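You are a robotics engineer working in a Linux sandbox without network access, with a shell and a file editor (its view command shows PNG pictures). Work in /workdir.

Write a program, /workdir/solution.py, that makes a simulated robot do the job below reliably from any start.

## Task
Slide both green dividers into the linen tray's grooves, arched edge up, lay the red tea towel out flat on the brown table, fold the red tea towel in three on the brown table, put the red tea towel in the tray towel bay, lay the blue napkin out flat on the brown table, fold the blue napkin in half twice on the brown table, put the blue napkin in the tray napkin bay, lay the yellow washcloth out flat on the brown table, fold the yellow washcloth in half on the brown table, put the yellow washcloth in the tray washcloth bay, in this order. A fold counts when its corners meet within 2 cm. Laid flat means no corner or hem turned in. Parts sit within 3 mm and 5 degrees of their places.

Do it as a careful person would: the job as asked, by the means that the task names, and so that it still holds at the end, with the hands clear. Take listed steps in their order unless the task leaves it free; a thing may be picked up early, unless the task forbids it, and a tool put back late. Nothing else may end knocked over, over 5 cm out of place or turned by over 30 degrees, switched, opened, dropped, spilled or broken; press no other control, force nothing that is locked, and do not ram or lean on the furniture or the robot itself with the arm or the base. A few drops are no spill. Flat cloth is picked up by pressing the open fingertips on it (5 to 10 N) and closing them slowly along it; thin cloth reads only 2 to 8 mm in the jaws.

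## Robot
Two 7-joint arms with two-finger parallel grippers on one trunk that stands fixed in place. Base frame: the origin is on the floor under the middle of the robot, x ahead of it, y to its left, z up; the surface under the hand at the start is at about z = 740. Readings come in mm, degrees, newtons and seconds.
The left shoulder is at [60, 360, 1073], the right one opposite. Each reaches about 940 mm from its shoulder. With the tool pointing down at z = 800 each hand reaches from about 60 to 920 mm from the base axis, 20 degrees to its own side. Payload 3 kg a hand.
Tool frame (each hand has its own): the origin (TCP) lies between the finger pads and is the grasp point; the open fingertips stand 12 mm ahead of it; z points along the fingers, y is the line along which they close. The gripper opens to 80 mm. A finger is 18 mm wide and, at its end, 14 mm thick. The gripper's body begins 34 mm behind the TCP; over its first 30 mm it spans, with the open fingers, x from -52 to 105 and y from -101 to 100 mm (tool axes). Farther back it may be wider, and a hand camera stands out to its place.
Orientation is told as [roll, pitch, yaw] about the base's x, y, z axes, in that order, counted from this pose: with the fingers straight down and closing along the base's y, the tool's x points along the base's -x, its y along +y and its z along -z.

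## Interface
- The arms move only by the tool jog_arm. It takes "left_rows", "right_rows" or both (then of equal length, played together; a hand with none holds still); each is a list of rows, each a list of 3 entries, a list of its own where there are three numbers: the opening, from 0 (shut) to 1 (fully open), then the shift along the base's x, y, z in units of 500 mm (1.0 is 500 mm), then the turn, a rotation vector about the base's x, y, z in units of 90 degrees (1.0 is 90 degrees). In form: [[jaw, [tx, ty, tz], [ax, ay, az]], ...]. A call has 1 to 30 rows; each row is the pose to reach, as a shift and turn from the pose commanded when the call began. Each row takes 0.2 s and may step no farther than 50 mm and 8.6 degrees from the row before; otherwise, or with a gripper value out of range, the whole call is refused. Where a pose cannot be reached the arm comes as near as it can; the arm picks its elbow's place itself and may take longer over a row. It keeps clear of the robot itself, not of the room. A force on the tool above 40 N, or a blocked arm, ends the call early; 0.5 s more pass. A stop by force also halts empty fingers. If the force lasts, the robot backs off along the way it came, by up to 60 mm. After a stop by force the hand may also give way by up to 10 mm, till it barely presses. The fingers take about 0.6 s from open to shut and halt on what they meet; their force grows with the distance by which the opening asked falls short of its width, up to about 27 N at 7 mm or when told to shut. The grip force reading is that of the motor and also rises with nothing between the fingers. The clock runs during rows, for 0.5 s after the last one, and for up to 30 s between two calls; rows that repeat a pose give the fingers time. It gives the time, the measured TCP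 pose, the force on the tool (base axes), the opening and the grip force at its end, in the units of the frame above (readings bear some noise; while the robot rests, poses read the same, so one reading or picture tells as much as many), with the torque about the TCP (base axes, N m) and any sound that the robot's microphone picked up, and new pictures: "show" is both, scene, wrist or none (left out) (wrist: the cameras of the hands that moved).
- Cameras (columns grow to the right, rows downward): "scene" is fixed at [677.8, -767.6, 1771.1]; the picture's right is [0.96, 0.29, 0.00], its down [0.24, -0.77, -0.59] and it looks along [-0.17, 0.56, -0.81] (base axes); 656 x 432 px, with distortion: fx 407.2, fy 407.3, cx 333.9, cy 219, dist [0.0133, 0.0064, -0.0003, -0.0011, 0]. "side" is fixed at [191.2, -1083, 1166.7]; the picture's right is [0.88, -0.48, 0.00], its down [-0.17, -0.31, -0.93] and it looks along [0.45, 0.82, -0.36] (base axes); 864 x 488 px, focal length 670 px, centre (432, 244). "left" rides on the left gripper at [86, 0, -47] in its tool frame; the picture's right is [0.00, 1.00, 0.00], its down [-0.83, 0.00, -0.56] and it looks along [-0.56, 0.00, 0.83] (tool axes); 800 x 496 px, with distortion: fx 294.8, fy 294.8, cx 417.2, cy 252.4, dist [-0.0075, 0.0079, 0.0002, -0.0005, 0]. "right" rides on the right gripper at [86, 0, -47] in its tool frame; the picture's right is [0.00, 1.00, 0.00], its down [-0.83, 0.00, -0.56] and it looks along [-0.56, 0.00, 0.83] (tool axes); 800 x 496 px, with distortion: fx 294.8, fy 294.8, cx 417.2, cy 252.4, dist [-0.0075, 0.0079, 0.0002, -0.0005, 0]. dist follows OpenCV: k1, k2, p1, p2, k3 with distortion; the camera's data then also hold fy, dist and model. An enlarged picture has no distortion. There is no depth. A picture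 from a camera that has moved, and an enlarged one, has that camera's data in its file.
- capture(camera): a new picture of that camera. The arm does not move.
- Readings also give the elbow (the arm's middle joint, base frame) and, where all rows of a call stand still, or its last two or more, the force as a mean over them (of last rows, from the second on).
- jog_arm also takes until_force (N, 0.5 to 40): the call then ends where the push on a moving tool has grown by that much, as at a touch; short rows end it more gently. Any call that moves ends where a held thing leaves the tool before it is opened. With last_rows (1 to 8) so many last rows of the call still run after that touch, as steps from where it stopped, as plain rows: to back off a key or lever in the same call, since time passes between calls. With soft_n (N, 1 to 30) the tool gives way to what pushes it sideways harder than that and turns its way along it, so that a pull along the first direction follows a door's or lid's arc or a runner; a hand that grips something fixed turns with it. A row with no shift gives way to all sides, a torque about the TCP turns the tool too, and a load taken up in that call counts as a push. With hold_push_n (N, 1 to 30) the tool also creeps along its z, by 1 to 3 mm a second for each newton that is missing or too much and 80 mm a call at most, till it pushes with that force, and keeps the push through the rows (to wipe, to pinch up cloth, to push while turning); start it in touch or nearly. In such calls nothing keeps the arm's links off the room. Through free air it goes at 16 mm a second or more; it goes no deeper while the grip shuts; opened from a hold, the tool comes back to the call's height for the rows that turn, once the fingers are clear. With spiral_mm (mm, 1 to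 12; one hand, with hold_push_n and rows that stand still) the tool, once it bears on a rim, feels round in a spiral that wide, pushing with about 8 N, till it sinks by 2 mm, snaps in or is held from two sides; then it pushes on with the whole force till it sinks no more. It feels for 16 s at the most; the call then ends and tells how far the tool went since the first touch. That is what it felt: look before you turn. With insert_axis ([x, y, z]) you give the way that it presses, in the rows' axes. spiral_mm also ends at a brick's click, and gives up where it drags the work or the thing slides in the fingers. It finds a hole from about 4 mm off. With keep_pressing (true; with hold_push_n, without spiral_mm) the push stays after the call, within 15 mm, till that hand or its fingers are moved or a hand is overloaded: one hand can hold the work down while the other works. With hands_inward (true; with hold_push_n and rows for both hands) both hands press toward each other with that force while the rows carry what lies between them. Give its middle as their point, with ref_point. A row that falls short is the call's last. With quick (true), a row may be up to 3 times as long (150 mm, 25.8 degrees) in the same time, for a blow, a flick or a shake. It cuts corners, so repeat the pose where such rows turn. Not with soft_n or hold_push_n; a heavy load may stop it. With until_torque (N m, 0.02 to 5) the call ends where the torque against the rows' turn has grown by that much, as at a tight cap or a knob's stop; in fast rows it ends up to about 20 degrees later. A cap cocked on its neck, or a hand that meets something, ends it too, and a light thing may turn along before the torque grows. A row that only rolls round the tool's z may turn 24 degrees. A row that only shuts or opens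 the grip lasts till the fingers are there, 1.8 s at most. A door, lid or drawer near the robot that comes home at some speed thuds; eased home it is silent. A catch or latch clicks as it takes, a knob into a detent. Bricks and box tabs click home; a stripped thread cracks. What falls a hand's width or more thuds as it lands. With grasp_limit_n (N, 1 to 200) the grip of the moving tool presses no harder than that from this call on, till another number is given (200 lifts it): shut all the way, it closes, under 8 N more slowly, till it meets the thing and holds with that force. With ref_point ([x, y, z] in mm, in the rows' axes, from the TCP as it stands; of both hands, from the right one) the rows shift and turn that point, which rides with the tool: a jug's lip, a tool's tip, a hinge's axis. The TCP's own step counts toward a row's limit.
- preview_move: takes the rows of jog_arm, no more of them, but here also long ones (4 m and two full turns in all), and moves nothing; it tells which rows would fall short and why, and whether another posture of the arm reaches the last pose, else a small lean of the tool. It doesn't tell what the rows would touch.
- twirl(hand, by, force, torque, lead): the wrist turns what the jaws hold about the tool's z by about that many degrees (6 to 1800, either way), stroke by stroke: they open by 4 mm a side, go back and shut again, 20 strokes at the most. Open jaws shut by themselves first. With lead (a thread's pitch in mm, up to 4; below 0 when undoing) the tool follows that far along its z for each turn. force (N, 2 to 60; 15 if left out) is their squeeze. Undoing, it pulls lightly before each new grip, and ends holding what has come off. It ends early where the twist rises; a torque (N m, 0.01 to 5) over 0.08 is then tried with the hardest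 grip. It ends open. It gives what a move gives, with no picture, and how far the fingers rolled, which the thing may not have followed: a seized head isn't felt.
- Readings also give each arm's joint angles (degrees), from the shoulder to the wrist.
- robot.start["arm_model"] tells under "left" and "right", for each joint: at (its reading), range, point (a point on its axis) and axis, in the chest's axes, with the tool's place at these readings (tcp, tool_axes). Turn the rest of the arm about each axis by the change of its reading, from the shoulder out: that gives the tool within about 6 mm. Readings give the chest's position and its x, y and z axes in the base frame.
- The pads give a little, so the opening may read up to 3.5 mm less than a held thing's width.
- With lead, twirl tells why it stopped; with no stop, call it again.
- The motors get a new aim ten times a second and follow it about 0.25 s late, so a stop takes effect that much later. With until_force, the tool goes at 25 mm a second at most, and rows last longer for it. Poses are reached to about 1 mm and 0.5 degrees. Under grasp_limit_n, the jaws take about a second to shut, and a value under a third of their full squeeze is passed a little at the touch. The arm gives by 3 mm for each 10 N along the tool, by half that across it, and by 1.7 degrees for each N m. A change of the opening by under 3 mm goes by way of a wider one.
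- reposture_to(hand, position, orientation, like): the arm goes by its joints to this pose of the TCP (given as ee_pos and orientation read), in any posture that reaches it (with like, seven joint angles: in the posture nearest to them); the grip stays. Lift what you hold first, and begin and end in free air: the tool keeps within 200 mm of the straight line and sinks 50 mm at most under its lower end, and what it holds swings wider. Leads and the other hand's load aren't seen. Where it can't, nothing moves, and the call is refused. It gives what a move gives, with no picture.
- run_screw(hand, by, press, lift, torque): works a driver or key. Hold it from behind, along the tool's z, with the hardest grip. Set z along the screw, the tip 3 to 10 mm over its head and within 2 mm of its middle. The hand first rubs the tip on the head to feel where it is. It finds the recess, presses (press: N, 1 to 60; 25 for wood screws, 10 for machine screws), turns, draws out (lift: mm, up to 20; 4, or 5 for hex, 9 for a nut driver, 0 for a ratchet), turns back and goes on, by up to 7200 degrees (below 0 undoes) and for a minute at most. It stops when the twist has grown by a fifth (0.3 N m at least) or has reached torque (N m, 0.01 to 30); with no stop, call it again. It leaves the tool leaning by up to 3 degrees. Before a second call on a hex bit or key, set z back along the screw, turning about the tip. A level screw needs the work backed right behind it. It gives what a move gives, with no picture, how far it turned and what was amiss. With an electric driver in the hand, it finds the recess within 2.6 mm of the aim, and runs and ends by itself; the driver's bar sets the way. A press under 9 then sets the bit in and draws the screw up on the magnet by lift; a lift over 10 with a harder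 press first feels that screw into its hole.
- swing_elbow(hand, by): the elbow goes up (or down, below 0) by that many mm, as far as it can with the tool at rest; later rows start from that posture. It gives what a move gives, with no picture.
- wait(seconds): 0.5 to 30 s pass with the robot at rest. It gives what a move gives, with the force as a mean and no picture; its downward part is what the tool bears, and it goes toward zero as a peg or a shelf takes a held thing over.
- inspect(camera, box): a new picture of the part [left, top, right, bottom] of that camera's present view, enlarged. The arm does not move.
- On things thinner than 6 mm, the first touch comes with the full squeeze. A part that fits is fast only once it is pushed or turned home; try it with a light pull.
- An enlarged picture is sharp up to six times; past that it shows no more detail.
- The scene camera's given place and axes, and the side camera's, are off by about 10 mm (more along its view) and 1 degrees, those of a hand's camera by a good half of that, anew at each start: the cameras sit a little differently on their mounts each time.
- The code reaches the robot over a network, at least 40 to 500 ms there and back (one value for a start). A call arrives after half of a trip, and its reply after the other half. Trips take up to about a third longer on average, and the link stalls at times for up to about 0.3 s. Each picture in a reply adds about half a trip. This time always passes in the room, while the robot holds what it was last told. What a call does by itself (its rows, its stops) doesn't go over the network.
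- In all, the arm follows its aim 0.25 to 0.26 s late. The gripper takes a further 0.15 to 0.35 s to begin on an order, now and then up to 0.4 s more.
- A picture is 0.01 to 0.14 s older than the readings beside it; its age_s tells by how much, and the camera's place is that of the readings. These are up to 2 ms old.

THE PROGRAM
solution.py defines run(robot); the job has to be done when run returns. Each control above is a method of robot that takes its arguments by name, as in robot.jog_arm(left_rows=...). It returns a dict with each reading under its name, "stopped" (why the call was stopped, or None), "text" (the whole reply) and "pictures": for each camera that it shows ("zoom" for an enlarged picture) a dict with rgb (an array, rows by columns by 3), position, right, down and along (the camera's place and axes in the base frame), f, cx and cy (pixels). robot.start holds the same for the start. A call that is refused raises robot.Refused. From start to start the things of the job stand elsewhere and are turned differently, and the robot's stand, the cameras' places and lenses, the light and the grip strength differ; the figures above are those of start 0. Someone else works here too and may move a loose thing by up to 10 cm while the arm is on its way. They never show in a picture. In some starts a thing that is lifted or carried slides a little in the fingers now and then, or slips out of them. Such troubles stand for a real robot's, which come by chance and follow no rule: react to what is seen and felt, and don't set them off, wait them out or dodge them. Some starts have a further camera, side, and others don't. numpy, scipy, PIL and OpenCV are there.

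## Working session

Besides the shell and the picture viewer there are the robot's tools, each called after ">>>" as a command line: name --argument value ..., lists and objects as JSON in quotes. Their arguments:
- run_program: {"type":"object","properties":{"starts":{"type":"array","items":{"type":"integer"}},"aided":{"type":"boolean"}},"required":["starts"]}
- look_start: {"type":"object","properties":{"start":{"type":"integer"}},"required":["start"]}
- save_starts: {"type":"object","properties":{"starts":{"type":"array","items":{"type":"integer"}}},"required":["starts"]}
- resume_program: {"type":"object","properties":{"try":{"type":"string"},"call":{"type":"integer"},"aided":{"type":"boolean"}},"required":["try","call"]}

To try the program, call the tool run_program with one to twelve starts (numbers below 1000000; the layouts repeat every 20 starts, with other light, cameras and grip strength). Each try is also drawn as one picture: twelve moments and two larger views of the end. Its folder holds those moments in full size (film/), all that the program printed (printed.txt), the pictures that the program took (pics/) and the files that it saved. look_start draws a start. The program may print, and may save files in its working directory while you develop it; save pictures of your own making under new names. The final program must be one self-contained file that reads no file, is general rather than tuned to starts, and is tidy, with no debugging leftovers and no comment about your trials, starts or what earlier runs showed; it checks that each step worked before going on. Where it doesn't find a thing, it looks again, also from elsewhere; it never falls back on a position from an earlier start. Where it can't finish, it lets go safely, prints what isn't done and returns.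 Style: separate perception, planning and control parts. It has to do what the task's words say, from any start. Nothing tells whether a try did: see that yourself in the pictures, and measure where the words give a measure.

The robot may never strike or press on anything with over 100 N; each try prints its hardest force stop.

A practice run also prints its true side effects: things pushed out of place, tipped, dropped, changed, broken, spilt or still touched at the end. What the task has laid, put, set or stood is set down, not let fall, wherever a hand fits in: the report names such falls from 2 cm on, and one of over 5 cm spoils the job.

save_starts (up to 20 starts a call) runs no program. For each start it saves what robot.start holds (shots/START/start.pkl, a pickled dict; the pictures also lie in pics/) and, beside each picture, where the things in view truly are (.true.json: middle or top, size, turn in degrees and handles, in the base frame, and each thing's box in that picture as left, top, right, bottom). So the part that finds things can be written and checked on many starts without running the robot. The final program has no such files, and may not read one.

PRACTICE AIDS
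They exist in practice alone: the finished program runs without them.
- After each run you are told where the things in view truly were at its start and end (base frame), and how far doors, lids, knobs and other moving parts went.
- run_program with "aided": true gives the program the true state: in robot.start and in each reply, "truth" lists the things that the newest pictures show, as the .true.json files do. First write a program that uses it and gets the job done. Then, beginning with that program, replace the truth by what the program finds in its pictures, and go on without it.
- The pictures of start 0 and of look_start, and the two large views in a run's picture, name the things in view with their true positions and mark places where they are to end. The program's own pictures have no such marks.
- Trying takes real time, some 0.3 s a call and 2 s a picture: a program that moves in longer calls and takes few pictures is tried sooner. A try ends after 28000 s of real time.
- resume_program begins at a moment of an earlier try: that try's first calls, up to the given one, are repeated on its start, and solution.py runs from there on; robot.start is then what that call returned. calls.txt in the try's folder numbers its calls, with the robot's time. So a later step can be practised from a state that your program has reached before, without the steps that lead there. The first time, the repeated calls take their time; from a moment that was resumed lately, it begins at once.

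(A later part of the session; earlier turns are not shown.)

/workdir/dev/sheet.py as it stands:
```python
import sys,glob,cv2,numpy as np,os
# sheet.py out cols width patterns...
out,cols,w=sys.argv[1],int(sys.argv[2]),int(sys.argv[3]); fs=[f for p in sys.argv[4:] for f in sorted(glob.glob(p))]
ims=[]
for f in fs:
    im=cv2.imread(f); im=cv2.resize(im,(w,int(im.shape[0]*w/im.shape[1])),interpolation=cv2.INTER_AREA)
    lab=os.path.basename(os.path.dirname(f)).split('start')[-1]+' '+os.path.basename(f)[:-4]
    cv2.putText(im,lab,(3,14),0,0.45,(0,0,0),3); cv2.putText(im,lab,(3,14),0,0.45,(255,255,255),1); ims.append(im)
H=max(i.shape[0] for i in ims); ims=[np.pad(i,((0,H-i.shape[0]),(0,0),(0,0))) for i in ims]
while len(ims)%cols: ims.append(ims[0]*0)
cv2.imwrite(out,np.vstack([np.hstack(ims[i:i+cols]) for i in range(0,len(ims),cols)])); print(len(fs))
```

```bash
cd /workdir; cat src/j_cloth.py src/k_linen.py src/z_job.py
```

```text
# ======================================================================================
# Control: handling cloth
# ======================================================================================

ASIDE = {"left": Pose(vec(330, 470, 1120), tool(-90)), "right": Pose(vec(400, -380, 1050), tool(60))}


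class ClothHands:
    """The elementary moves on cloth: look, pinch, let go, trail, spread, turn over and lay in."""

    TAUT, STROKE = 8.0, 45.0

    def __init__(self, arms, scene):
        self.arms, self.scene, self.z = arms, scene, scene.table_z
        self.places, self.misses = {}, 0

    # Looking.

    def outline_in(self, view, cloth, around):
        plan = Plan(view, around, 430, self.z + cloth.thick + 1)
        x, y = np.moveaxis(plan.xy, -1, 0)
        area = (x > self.scene.near_x + 3) & (x < self.scene.near_x + 690) & (y < self.scene.wall_y - 4)
        mask = cloth_mask(plan, cloth.colour, area & (y > self.scene.tray.middle[1] + TRAY_WIDTH / 2 + 12),
                          np.linalg.norm(plan.xy - self.scene.rest_at, axis=2) < 0.7 * REST_LENGTH)
        return None if mask is None else Outline(plan, mask)

    def view_of(self, spot, yaw=0):
        hand = "left" if spot[1] > -60 else "right"
        target = lifted((spot[0], min(spot[1], self.scene.wall_y - 190)), self.z)
        pose = viewpoint(target + 110 * lifted(toward(yaw), 0), 500, yaw, 24)
        if not feasible(hand, pose):
            pose = overhead(hand, target, 500, yaw, 20)
        self.clear_for([hand])
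        return self.arms.view_from(hand, pose, 0.95)

    def look(self, cloth):
        """The cloth's whole outline, from above where it was last seen or put, or else elsewhere."""
        near = self.scene.near_x
        spot, others = self.places[cloth], [vec(near + 200, 100), vec(near + 380, 380), vec(near + 250, -200)]
        for attempt in range(7):
            outline = self.outline_in(self.view_of(spot, -90 * (attempt % 3 == 2)), cloth, spot)
            if outline and not outline.cut_off:
                self.places[cloth] = outline.centre
                return outline
            spot = outline.box().mean(0) if outline else others[attempt % 3]
        raise Unfinished(f"the {cloth.name} was not found")

    def look_in_bay(self, cloth):
        """Measures the tray anew; the outline of the cloth if it lies in or on its bay, else None."""
        scene, index = self.scene, CLOTHS.index(cloth)
        self.clear_for(["right"])
        view = scene.view_tray(lambda tray: tray.bay(index), 300, 0.72)
        plan = Plan(view, scene.tray.bay(index), 200, self.z + TRAY_FLOOR + cloth.folds[-1].layers * cloth.thick + 5)
        mask = bay_mask(plan, cloth.colour, (abs(scene.tray.local(plan.xy)) < (TRAY_LENGTH / 2 + 10, 165)).all(-1))
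        return None if mask is None else Outline(plan, mask)

    # Holding.

    def clear_for(self, hands):
        """Sends an idle hand out of the way."""
        for hand in HANDS:
            if hand not in hands and not self.arms.fly(hand, ASIDE[hand]):
                self.arms.go(hand, ASIDE[hand])

    def hover(self, grips):
        """Brings the hands over their pinches, a little apart and the farther one first."""
        middle = np.mean([grip.pose.at for grip in grips.values()], axis=0)
        poses = {hand: leaning(hand, Pose(grip.pose.at + 45 * unit(grip.pose.at - middle) + 130 * UP, grip.pose.axes))
                 for hand, grip in sorted(grips.items(), key=lambda item: -item[1].pose.at[0])}
        for busy in (grips, ()):
            self.clear_for(busy)
            if all(self.arms.fly(hand, pose) for hand, pose in poses.items()):
                return True
        return False

    def holding(self, cloth, hand, nip):
        return max(0.25 * cloth.thick + 0.7, nip.least) < self.arms.width(hand) < 19

    def press(self, grips, nip, heights, steps):
        """Goes through steps of a pinch while pressing down, and notes the heights that it ends at."""
        arms = self.arms
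        done = arms.move({hand: [Step(*raised(closing_pose(grip, nip, placed), heights[hand]), asked)
                                 for placed, asked in steps] for hand, grip in grips.items()},
                         hold_push_n=nip.press, insert_axis=[0, 0, -1])
        heights.update({hand: arms.aim[hand].at[2] - closing_pose(grip, nip, min(map(arms.width, grips))).at[2]
                        for hand, grip in grips.items()})
        return done

    def shut_on(self, grips, nip, pile):
        """Presses the fingertips on a pile of cloth and shuts them slowly; how high each hand then stands."""
        width, heights = nip.opening, dict.fromkeys(grips, pile + 9)
        if not self.arms.move({hand: [Step(*raised(closing_pose(grip, nip, width), pile + gap), width) for gap in (50, 9)]
                               for hand, grip in grips.items()}, step=36, hold=1):
            return {}
        steps = [(width, width)] * 4
        for _ in range(7):
            if self.press(grips, nip, heights, steps + closing_steps(nip, width)):
                break
            steps, width = [], min(map(self.arms.width, grips))
        return heights

    def pinch(self, cloth, grips, nip=HEM_NIP, layers=1):
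        """Takes hold of so many layers of cloth; True if every hand holds them, else they let go."""
        piles = self.shut_on(grips, nip, layers * cloth.thick)
        for hand, pile in piles.items():
            if not nip.drift and not self.holding(cloth, hand, nip):
                # On a pile of layers the inner finger keeps the outer one above the hem.
                self.shut_on({hand: grips[hand]}, nip._replace(step=np.clip(pile - 0.4, 1, 7)), pile)
        if piles and all(self.holding(cloth, hand, nip) for hand in grips):
            self.misses = 0
            return True
        self.misses += 1
        if piles and nip.drift:
            self.smooth_out(grips, nip, piles)
        else:
            self.let_go(grips, opening=nip.opening)
        return False

    def smooth_out(self, grips, nip, heights):
        """Lets go of a ridge under pressure, which draws it flat again."""
        self.press(grips, nip, heights, [*closing_steps(nip, nip.opening)[::-1], *[(nip.opening, nip.opening)] * 3])
        self.let_go(grips, opening=nip.opening)

    def set_back(self, cloth, grips, by):
        """Picks up the upper of two layers and sets it down a little aside."""
        arms, heights = self.arms, self.shut_on(grips, LINE_NIP, 2 * cloth.thick)
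        if not heights:
            return self.let_go(grips)
        self.mark("A", grips)
        arms.move({hand: [Step(arms.aim[hand].at + lifted(share * by, up)) for share, up in ((0, 10), (1, 10), (1, 4))]
                   for hand in grips}, step=5)
        self.mark("B", grips)
        self.smooth_out({hand: shifted(grip, by) for hand, grip in grips.items()}, LINE_NIP, heights)

    def let_go(self, hands, stroke=(0, 0), opening=34):
        """Opens the fingers and rises; a stroke first brushes flat the hem that stood between them."""
        arms = self.arms
        arms.move({hand: [Step(opening=opening)] for hand in hands})
        beyond = {hand: leaning(hand, Pose(arms.aim[hand].at + (*stroke, 0), arms.aim[hand].axes)) for hand in hands}
        beyond = {hand: raised(pose, 20 * abs(pose.axes[2, 1])) for hand, pose in beyond.items()}
        self.mark("open", hands)
        arms.move({hand: [pose, leaning(hand, raised(pose, 25))] for hand, pose in beyond.items()}, step=14)
        arms.move({hand: [Step(*leaning(hand, raised(pose, 125)), max(opening, 56))] for hand, pose in beyond.items()})

    def back_off(self, hands, way, opening):
        """Draws the outer finger away along a way; in rising, the inner one tips the held hem after it."""
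        arms, way = self.arms, lifted(way, 0)
        arms.move({hand: [Step(arms.aim[hand].at + way * (width - arms.width(hand)) / 2, None, width)
                          for width in (15, 15, 21, 21, 27, 27, opening, opening, opening)] for hand in hands})
        self.mark("open", hands)
        arms.move({hand: [Step(*leaning(hand, Pose(arms.aim[hand].at + way * (opening - width) / 2 + height * UP,
                                                   arms.aim[hand].axes)), width)
                          for width, height in zip((*np.linspace(opening, 20, 5)[1:], 20, 20), (4, 8, 13, 20, 32, 48))]
                   for hand in hands})
        arms.move({hand: [Step(*leaning(hand, raised(arms.aim[hand], 80)), 56)] for hand in hands})

    def carry(self, cloth, grips, stages, **options):
        """Takes pinched cloth through stages; if that fails, what is still held is put back."""
        arms = self.arms

        def held():
            return [arms.width(hand) > 0.7 for hand in grips]

        arms.tuck_elbow()
        if all(held()) and arms.move(in_step(*stages), **options) and all(held()):
            return True
        self.places[cloth] = np.mean([arms.aim[hand].at[:2] for hand in grips], axis=0)
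        if any(held()):
            start, high = middle_of(grips), self.z + 0.65 * diagonal(cloth)
            above = {hand: leaning(hand, raised(arms.aim[hand], max(high - arms.aim[hand].at[2], 0))) for hand in grips}
            arms.move(in_step(above, carried(grips, start, high), carried(grips, start, self.z + 30)), step=40)
            self.places[cloth] = start
        self.let_go(grips)
        return False

    # Moves.

    def shift(self, cloth, grips, spot):
        """Lifts a heap of cloth and puts it down at a spot."""
        (hand, grip), = grips.items()
        if not (self.hover(grips) and self.pinch(cloth, grips)):
            return False
        yaw, high = -90 if hand == "left" else 60, self.z + 0.7 * diagonal(cloth)
        path = [tip_pose(grip.pinch.at, high, tool(grip.yaw)), tip_pose(spot, high, tool(yaw)),
                tip_pose(spot, self.z + 25, tool(yaw))]
        if not self.carry(cloth, grips, [{hand: leaning(hand, pose)} for pose in path]):
            return False
        self.places[cloth] = spot
        self.let_go(grips)
        return True

    def trail(self, cloth, grips):
        """Lets the cloth hang from one pinch and draws it out along the table's near side."""
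        (hand, grip), = grips.items()
        if not self.pinch(cloth, grips):
            return None
        length, way = diagonal(cloth), vec(0, 1 if hand == "left" else -1)
        middle = self.places[cloth] = vec(self.scene.near_x + 135, 90)
        end = middle + way * length / 2
        start = end - way * (length + 60)

        def at(xy, height, yaw=-135 * way[1]):
            return {hand: leaning(hand, tip_pose(xy, self.z + height, tool(yaw)))}

        if not (self.carry(cloth, grips, [at(grip.pinch.at, 0.7 * length, grip.yaw), at(start, length + 15)], hold=3)
                and self.carry(cloth, grips, [at(start + 60 * way, length - 35), at(end - 35 * way, 28), at(end, 9)],
                               step=36)):
            return None
        self.let_go(grips)
        return {hand: end}

    def spread_stages(self, cloth, grips):
        """The poses that lift a cloth by two pinches, the middle of its laying place and its length there."""
        scene, (left, right) = self.scene, (grips[hand].pinch.at for hand in HANDS)
        span, bearing = size(left - right) + self.TAUT, 90 + (heading(left - right) + 90) % 360 - 180
        drop = cloth.length if span < 1.15 * cloth.width else cloth.width
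        breadth = max(span + 14, cloth.width)
        place = vec(max(scene.near_x + 55, 345) + drop / 2,
                    min(scene.rest_y + 50 + breadth / 2, scene.wall_y - 240 - breadth / 2))
        eased = np.clip(bearing, 55, 125)
        swung = middle_of(grips) + abs(bearing - eased) / 70 * (vec(520, place[1]) - middle_of(grips))
        return [pair_steps(grips, middle_of(grips), self.z + 18, span, bearing),
                pair_steps(grips, swung, self.z + 90, span, eased),
                pair_steps(grips, swung, self.z + 0.6 * drop, span, (eased + 90) / 2),
                pair_steps(grips, vec(400, place[1]), self.z + drop + 10, span)], place, drop

    def can_spread(self, cloth, grips):
        down = {hand: grip.pose for hand, grip in grips.items()}
        return self.hover(grips) and self.arms.can_move(in_step(down, *self.spread_stages(cloth, grips)[0]))

    def spread(self, cloth, grips, slack):
        """Lifts the cloth by two pinches, pulls them taut and draws it onto the table over its edge."""
        arms, (lift, place, drop) = self.arms, self.spread_stages(cloth, grips)
        hang, span = drop - BITE, lift[-1]["left"].at[1] - lift[-1]["right"].at[1]
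        if not (self.pinch(cloth, grips) and self.carry(cloth, grips, lift, step=42)):
            return None
        if slack:
            arms.move(in_step(pair_steps(grips, vec(400, place[1]), self.z + drop + 10, span + slack)),
                      step=5, until_force=3)
            span = arms.pose("left").at[1] - arms.pose("right").at[1] - 2
        end = place[0] + drop / 2 - BITE
        lay = [pair_steps(grips, vec(x, place[1]), self.z + height, span) for x, height in
               (*drawing_path(self.scene.near_x, hang, hang - 48, end), (end, cloth.thick + 4))]
        if not self.carry(cloth, grips, lay, step=32):
            return None
        self.mark("laid", grips)
        self.places[cloth] = place
        self.let_go(grips, (self.STROKE, 0), 24)
        return {hand: pose.at[:2] for hand, pose in lay[-1].items()}

    def drape(self, cloth, grips, fold, route):
        """Folds a pinched cloth: lets it hang from the hands and lays it down along a route."""
        swing = swing_to(grips, vec(*fold.way))
        gathered = middle_of(grips) + LINE_NIP.bite * vec(*fold.way)
        lift = [carried(grips, gathered, self.z + height, 0, self.TAUT) for height in (22, 0.85 * route[0][1])]
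        over = [carried(grips, gathered + share * (route[0][0] - gathered), self.z + route[0][1], share * swing, self.TAUT)
                for share in (0.25, 0.5, 0.75, 1)]
        lay = [carried(grips, spot, self.z + height, swing, self.TAUT) for spot, height in route]
        if not (self.carry(cloth, grips, lift, step=26) and self.carry(cloth, grips, over, step=26, hold=3)):
            return False
        self.mark("hang", grips)
        if not self.carry(cloth, grips, lay[1:], step=20):
            return False
        self.mark("laid", grips)
        way = unit(route[-1][0] - route[-2][0])
        self.places[cloth] = route[-1][0] - 50 * way
        self.let_go(grips, (LINE_NIP.bite + (16 if fold.layers == 4 else 6)) * way, 24)
        return True

    def lay_in(self, cloth, grips, depth):
        """Takes a pinched stack of this depth into its bay and lets it go there."""
        # A stack that has doubled up between the jaws hangs out farther.
        doubled = np.mean([self.arms.width(hand) > 1.55 * cloth.folds[-1].layers * cloth.thick for hand in grips])
        legs, way = stow_route(self.scene.tray, cloth, grips, depth, cloth.nip.bite - 10 * doubled * (not cloth.nip.drift))
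        for leg in legs:
            stages = [carried(grips, spot, self.z + height, swing, self.TAUT / 2) for spot, height, swing in leg]
            if not self.carry(cloth, grips, stages, step=18 if leg is legs[-1] else 27, hold=1):
                return False
            self.mark("leg", grips)
        if cloth.nip.drift:
            self.let_go(grips, 18 * way, 40)
        else:
            self.back_off(grips, way, 40 - 8 * doubled)
        return True

    def mark(self, what, hands):
        pass

# ======================================================================================
# Control: one cloth from heap to bay
# ======================================================================================

class Linen:
    """Spreads, folds and stows the cloths, judging each move by a new look."""

    PATIENCE = 4200

    def __init__(self, arms, scene):
        self.arms, self.scene, self.z = arms, scene, scene.table_z
        self.hands = ClothHands(arms, scene)
        self.waiting = list(CLOTHS)
        for cloth in CLOTHS:
            outline = self.hands.outline_in(scene.first_views["left"], cloth, SURVEY_AT["left"])
            self.hands.places[cloth] = outline.centre if outline else SURVEY_AT["left"][:2]

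    def make_room(self, cloth):
        """Moves the cloths that wait their turn to free spots along the wall."""
        scene, places = self.scene, self.hands.places
        for other in self.waiting:
            for _ in range(3):
                free = [spot for spot in (vec(scene.near_x + run, scene.wall_y - 135) for run in (430, 160))
                        if all(size(spot - places[one]) > 200 for one in self.waiting if one is not other)]
                if other is cloth or not free or places[other][1] > scene.wall_y - 185:
                    break
                grip = plan_grip("left", heap_pinch(self.hands.look(other), vec(1, 0)), self.z)
                if grip:
                    self.hands.shift(other, {"left": grip}, free[0])

    def put_away(self, cloth):
        """Takes a cloth from heap to bay, beginning anew whenever a step has left it out of shape."""
        for attempt in range(12):
            outline = self.flatten(cloth, shake=attempt > 0)
            for fold in cloth.folds:
                outline = outline and self.fold(cloth, outline, fold)
            if outline and self.stow(cloth, outline):
                self.waiting.remove(cloth)
                return
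        raise Unfinished(f"the {cloth.name} would not stay folded")

    def flatten(self, cloth, shake):
        """The outline of the cloth lying flat; to shake out old folds it is first drawn by its top layer."""
        laid, tried, leeway = None, [], 0
        for count in range(30):
            if self.arms.reading["t"] > self.PATIENCE:
                break
            self.make_room(cloth)
            outline = self.hands.look(cloth)
            moves = opening_moves(outline, cloth, laid, tried, 8 * (self.hands.misses % 3))
            if shake and not count:
                moves.insert(0, heap_move(outline))
            elif is_flat(outline, cloth, leeway):
                return outline
            # Creases that outlast several spreads keep a corner or hem from lying quite straight.
            leeway = min(leeway + 1.5 * (coverage(outline, cloth) > 0.95), 6)
            laid = self.open_out(cloth, outline, moves, laid, tried)
        raise Unfinished(f"the {cloth.name} would not lie flat")

    def open_out(self, cloth, outline, moves, laid, tried):
        """Makes the best move that the arms can manage; tells how it left the cloth."""
        hands = self.hands
        for move in moves:
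            if any(pinch.at[1] > self.scene.wall_y - 125 or (pinch.at - 50 * pinch.inward)[0] < self.scene.near_x
                   for pinch in move.pinches):
                continue
            if move.kind == "trail":
                grips = plan_single(move.pinches[0], self.z)
                if not (grips and hands.hover(grips)):
                    continue
                spots = hands.trail(cloth, grips)
            else:
                slack = 70 if move.kind == "slant" else 0 if coverage(outline, cloth) > 0.85 and min(move.beliefs) > 0.3 else 35
                grips = next((grips for grips in plan_pairs(move.pinches, self.z)
                              if hands.can_spread(cloth, grips)), None)
                if not grips:
                    continue
                spots = hands.spread(cloth, grips, slack)
            tried.append((move.kind, np.mean([pinch.at for pinch in move.pinches], axis=0), outline.area))
            if not spots:
                return laid if hands.misses else None
            beliefs = [next(belief for pinch, belief in zip(move.pinches, move.beliefs) if pinch is grip.pinch)
                       for grip in grips.values()]
            return Laid(move.kind, np.array([spots[hand] for hand in grips]), beliefs)
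        raise Unfinished(f"the {cloth.name} lies out of reach")

    def fold(self, cloth, outline, fold):
        """Makes a fold; the new outline, or None if the cloth has to be spread again."""
        if fold.rim:
            outline = self.bare_rim(cloth, outline, fold)
        sides = Frame(outline).sides
        for _ in range(4):
            self.make_fold(cloth, outline, fold)
            outline = self.hands.look(cloth)
            if is_folded(outline, fold):
                return outline
            if abs(Frame(outline).sides - sides).max() > 18 or Frame(outline).cut.max() > 16:
                break
        return None

    def bare_rim(self, cloth, outline, fold):
        """Sets the upper layer's hem back where a fold's line will end; the new outline."""
        hem, spine = line_pinches(outline, Frame(outline, fold.way), fold, (17, 17))
        inward = unit(spine.at - hem.at)
        grips = {"right": plan_grip("right", hem, self.z, -inward)}
        if grips["right"] and self.hands.hover(grips):
            self.hands.set_back(cloth, grips, fold.rim * inward)
        return self.hands.look(cloth)

    def make_fold(self, cloth, outline, fold):
        frame = Frame(outline, fold.way)
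        nip, insets = (RIM_NIP, (9.5, 10.5)) if fold.rim else (LINE_NIP, (13.5, 13.5))
        options = [grips for grips in plan_pairs(line_pinches(outline, frame, fold, insets), self.z)
                   if not fold.way[1] or grips["left"].pinch.at[0] > grips["right"].pinch.at[0]]
        grips = next(filter(self.hands.hover, options), None)
        if grips and self.hands.pinch(cloth, grips, nip, fold.layers // 2):
            self.hands.drape(cloth, grips, fold, fold_route(self.scene, fold, frame))

    def stow(self, cloth, outline):
        """Puts a folded cloth in its bay; False if it is back on the table and has to be spread again."""
        self.hands.look_in_bay(cloth)
        for _ in range(3):
            self.make_stow(cloth, outline)
            stowed = self.hands.look_in_bay(cloth)
            if stowed and is_folded(stowed, cloth.folds[-1]) and (
                    abs(self.scene.tray.local(stowed.points) - ((CLOTHS.index(cloth) - 1) * BAY_PITCH, 0)) < (97, 152)).all():
                return True
            if stowed:
                self.take_out(cloth, stowed)
                return False
            outline = self.hands.look(cloth)
            if not is_folded(outline, cloth.folds[-1]):
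                break
        return False

    def take_out(self, cloth, outline):
        """Lifts a cloth from its bay, where the hand's body fits between the dividers, onto the table."""
        for _ in range(4):
            tray = self.scene.tray
            outward = tray.along * (1 if cloth is CLOTHS[-1] else -1)
            offset = outline.plan.xy - tray.bay(CLOTHS.index(cloth))
            allowed = (abs(offset @ outward + 26) < 9) & (abs(offset @ tray.across) < 95)
            grip = (outline.mask & allowed).any() and plan_grip(
                "right", heap_pinch(outline, tray.across, allowed), self.z + TRAY_FLOOR, outward)
            if grip:
                self.hands.shift(cloth, {"right": grip}, vec(self.scene.near_x + 190, 100))
            outline = self.hands.look_in_bay(cloth)
            if not outline:
                return
        raise Unfinished(f"the {cloth.name} lies in the tray out of shape")

    def make_stow(self, cloth, outline):
        frame, deeper = Frame(outline, cloth.handle), cloth.nip.bite - BITE
        if frame.sides[2] > 200:
            options = plan_pairs(end_pinches(outline, *frame.tips[1:3], deeper), self.z)
        else:
            grip = plan_grip("right", middle_pinch(outline, *frame.tips[1:3], deeper), self.z, vec(-1, -1))
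            options = [{"right": grip}] if grip else []
        grips = next(filter(self.hands.hover, options), None)
        if grips and self.hands.pinch(cloth, grips, cloth.nip, cloth.folds[-1].layers):
            self.hands.lay_in(cloth, grips, frame.sides[1::2].mean())


# ======================================================================================
# The job
# ======================================================================================

def run(robot):
    arms, left_to_do = Arms(robot), ["fit the dividers", *(f"fold and stow the {cloth.name}" for cloth in CLOTHS)]
    try:
        scene = Scene(arms)
        scene.survey()
        arms.go("left", HOME["left"])
        DividerFitter(arms, scene).fit_both()
        left_to_do.pop(0)
        linen = Linen(arms, scene)
        for cloth in CLOTHS:
            linen.put_away(cloth)
            left_to_do.pop(0)
    except (Unfinished, robot.Refused) as trouble:
        print(f"Stopped: {trouble}. Not done: {'; '.join(left_to_do)}.")
```

```bash
cd /workdir; python3 dev/sheet.py v/a.png 4 480 runs/034_start0/f105_drahang_r.jpg runs/034_start0/o113b.jpg runs/034_start0/f102_pre_r.jpg runs/034_start0/f103_shut_r.jpg runs/034_start{5,7,10,11,17}/c*_bay_r.jpg runs/034_start6/b*y.jpg runs/034_start11/b*b.jpg runs/034_start7/b*b.jpg; python3 dev/sheet.py v/b.png 3 640 runs/034_start9/{b175r.jpg,f171_after_l.jpg,f171_after_r.jpg} runs/034_start15/{b*r.jpg,f*_after_l.jpg,f*_after_r.jpg} runs/034_start16/{b*r.jpg,f*_after_l.jpg,f*_after_r.jpg}; grep -a "TRUTH bay" runs/034_start*/log.txt | cut -c1-420
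```

```text
12
9
runs/034_start0/log.txt:   TRUTH bay blue {'centre': [643.0, -461.0, 753.0], 'corners': [[564.0, -381.0, 749.0], [568.0, -565.0, 749.0], [694.0, -534.0, 756.0], [759.0, -370.0, 753.0]], 'top_z': 777.0}
runs/034_start10/log.txt:   TRUTH bay blue {'centre': [620.0, -467.0, 751.0], 'corners': [[548.0, -396.0, 749.0], [552.0, -539.0, 751.0], [691.0, -539.0, 748.0], [695.0, -393.0, 751.0]], 'top_z': 772.0}
runs/034_start11/log.txt:   TRUTH bay blue {'centre': [619.0, -472.0, 752.0], 'corners': [[549.0, -402.0, 749.0], [556.0, -542.0, 751.0], [694.0, -543.0, 749.0], [696.0, -397.0, 751.0]], 'top_z': 770.0}
runs/034_start15/log.txt:   TRUTH bay red {'centre': [438.0, -488.0, 756.0], 'corners': [[359.0, -601.0, 770.0], [500.0, -608.0, 750.0], [498.0, -377.0, 751.0], [370.0, -351.0, 760.0]], 'top_z': 784.0}
runs/034_start16/log.txt:   TRUTH bay red {'centre': [427.0, -481.0, 751.0], 'corners': [[358.0, -354.0, 749.0], [363.0, -605.0, 773.0], [488.0, -611.0, 764.0], [489.0, -352.0, 749.0]], 'top_z': 773.0}
runs/034_start17/log.txt:   TRUTH bay blue {'centre': [631.0, -474.0, 751.0], 'corners': [[556.0, -541.0, 759.0], [697.0, -555.0, 750.0], [711.0, -407.0, 749.0], [565.0, -398.0, 756.0]], 'top_z': 770.0}
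runs/034_start5/log.txt:   TRUTH bay blue {'centre': [631.0, -477.0, 751.0], 'corners': [[558.0, -409.0, 749.0], [561.0, -553.0, 758.0], [701.0, -555.0, 753.0], [709.0, -408.0, 758.0]], 'top_z': 762.0}
runs/034_start6/log.txt:   TRUTH bay yellow {'centre': [822.0, -482.0, 755.0], 'corners': [[754.0, -348.0, 752.0], [760.0, -613.0, 751.0], [897.0, -605.0, 767.0], [878.0, -348.0, 754.0]], 'top_z': 775.0}
runs/034_start7/log.txt:   TRUTH bay blue {'centre': [622.0, -458.0, 752.0], 'corners': [[551.0, -384.0, 749.0], [558.0, -532.0, 749.0], [699.0, -530.0, 753.0], [702.0, -384.0, 750.0]], 'top_z': 774.0}
runs/034_start9/log.txt:   TRUTH bay red {'centre': [433.0, -479.0, 751.0], 'corners': [[359.0, -353.0, 755.0], [369.0, -609.0, 749.0], [509.0, -605.0, 749.0], [489.0, -346.0, 753.0]], 'top_z': 764.0}
```

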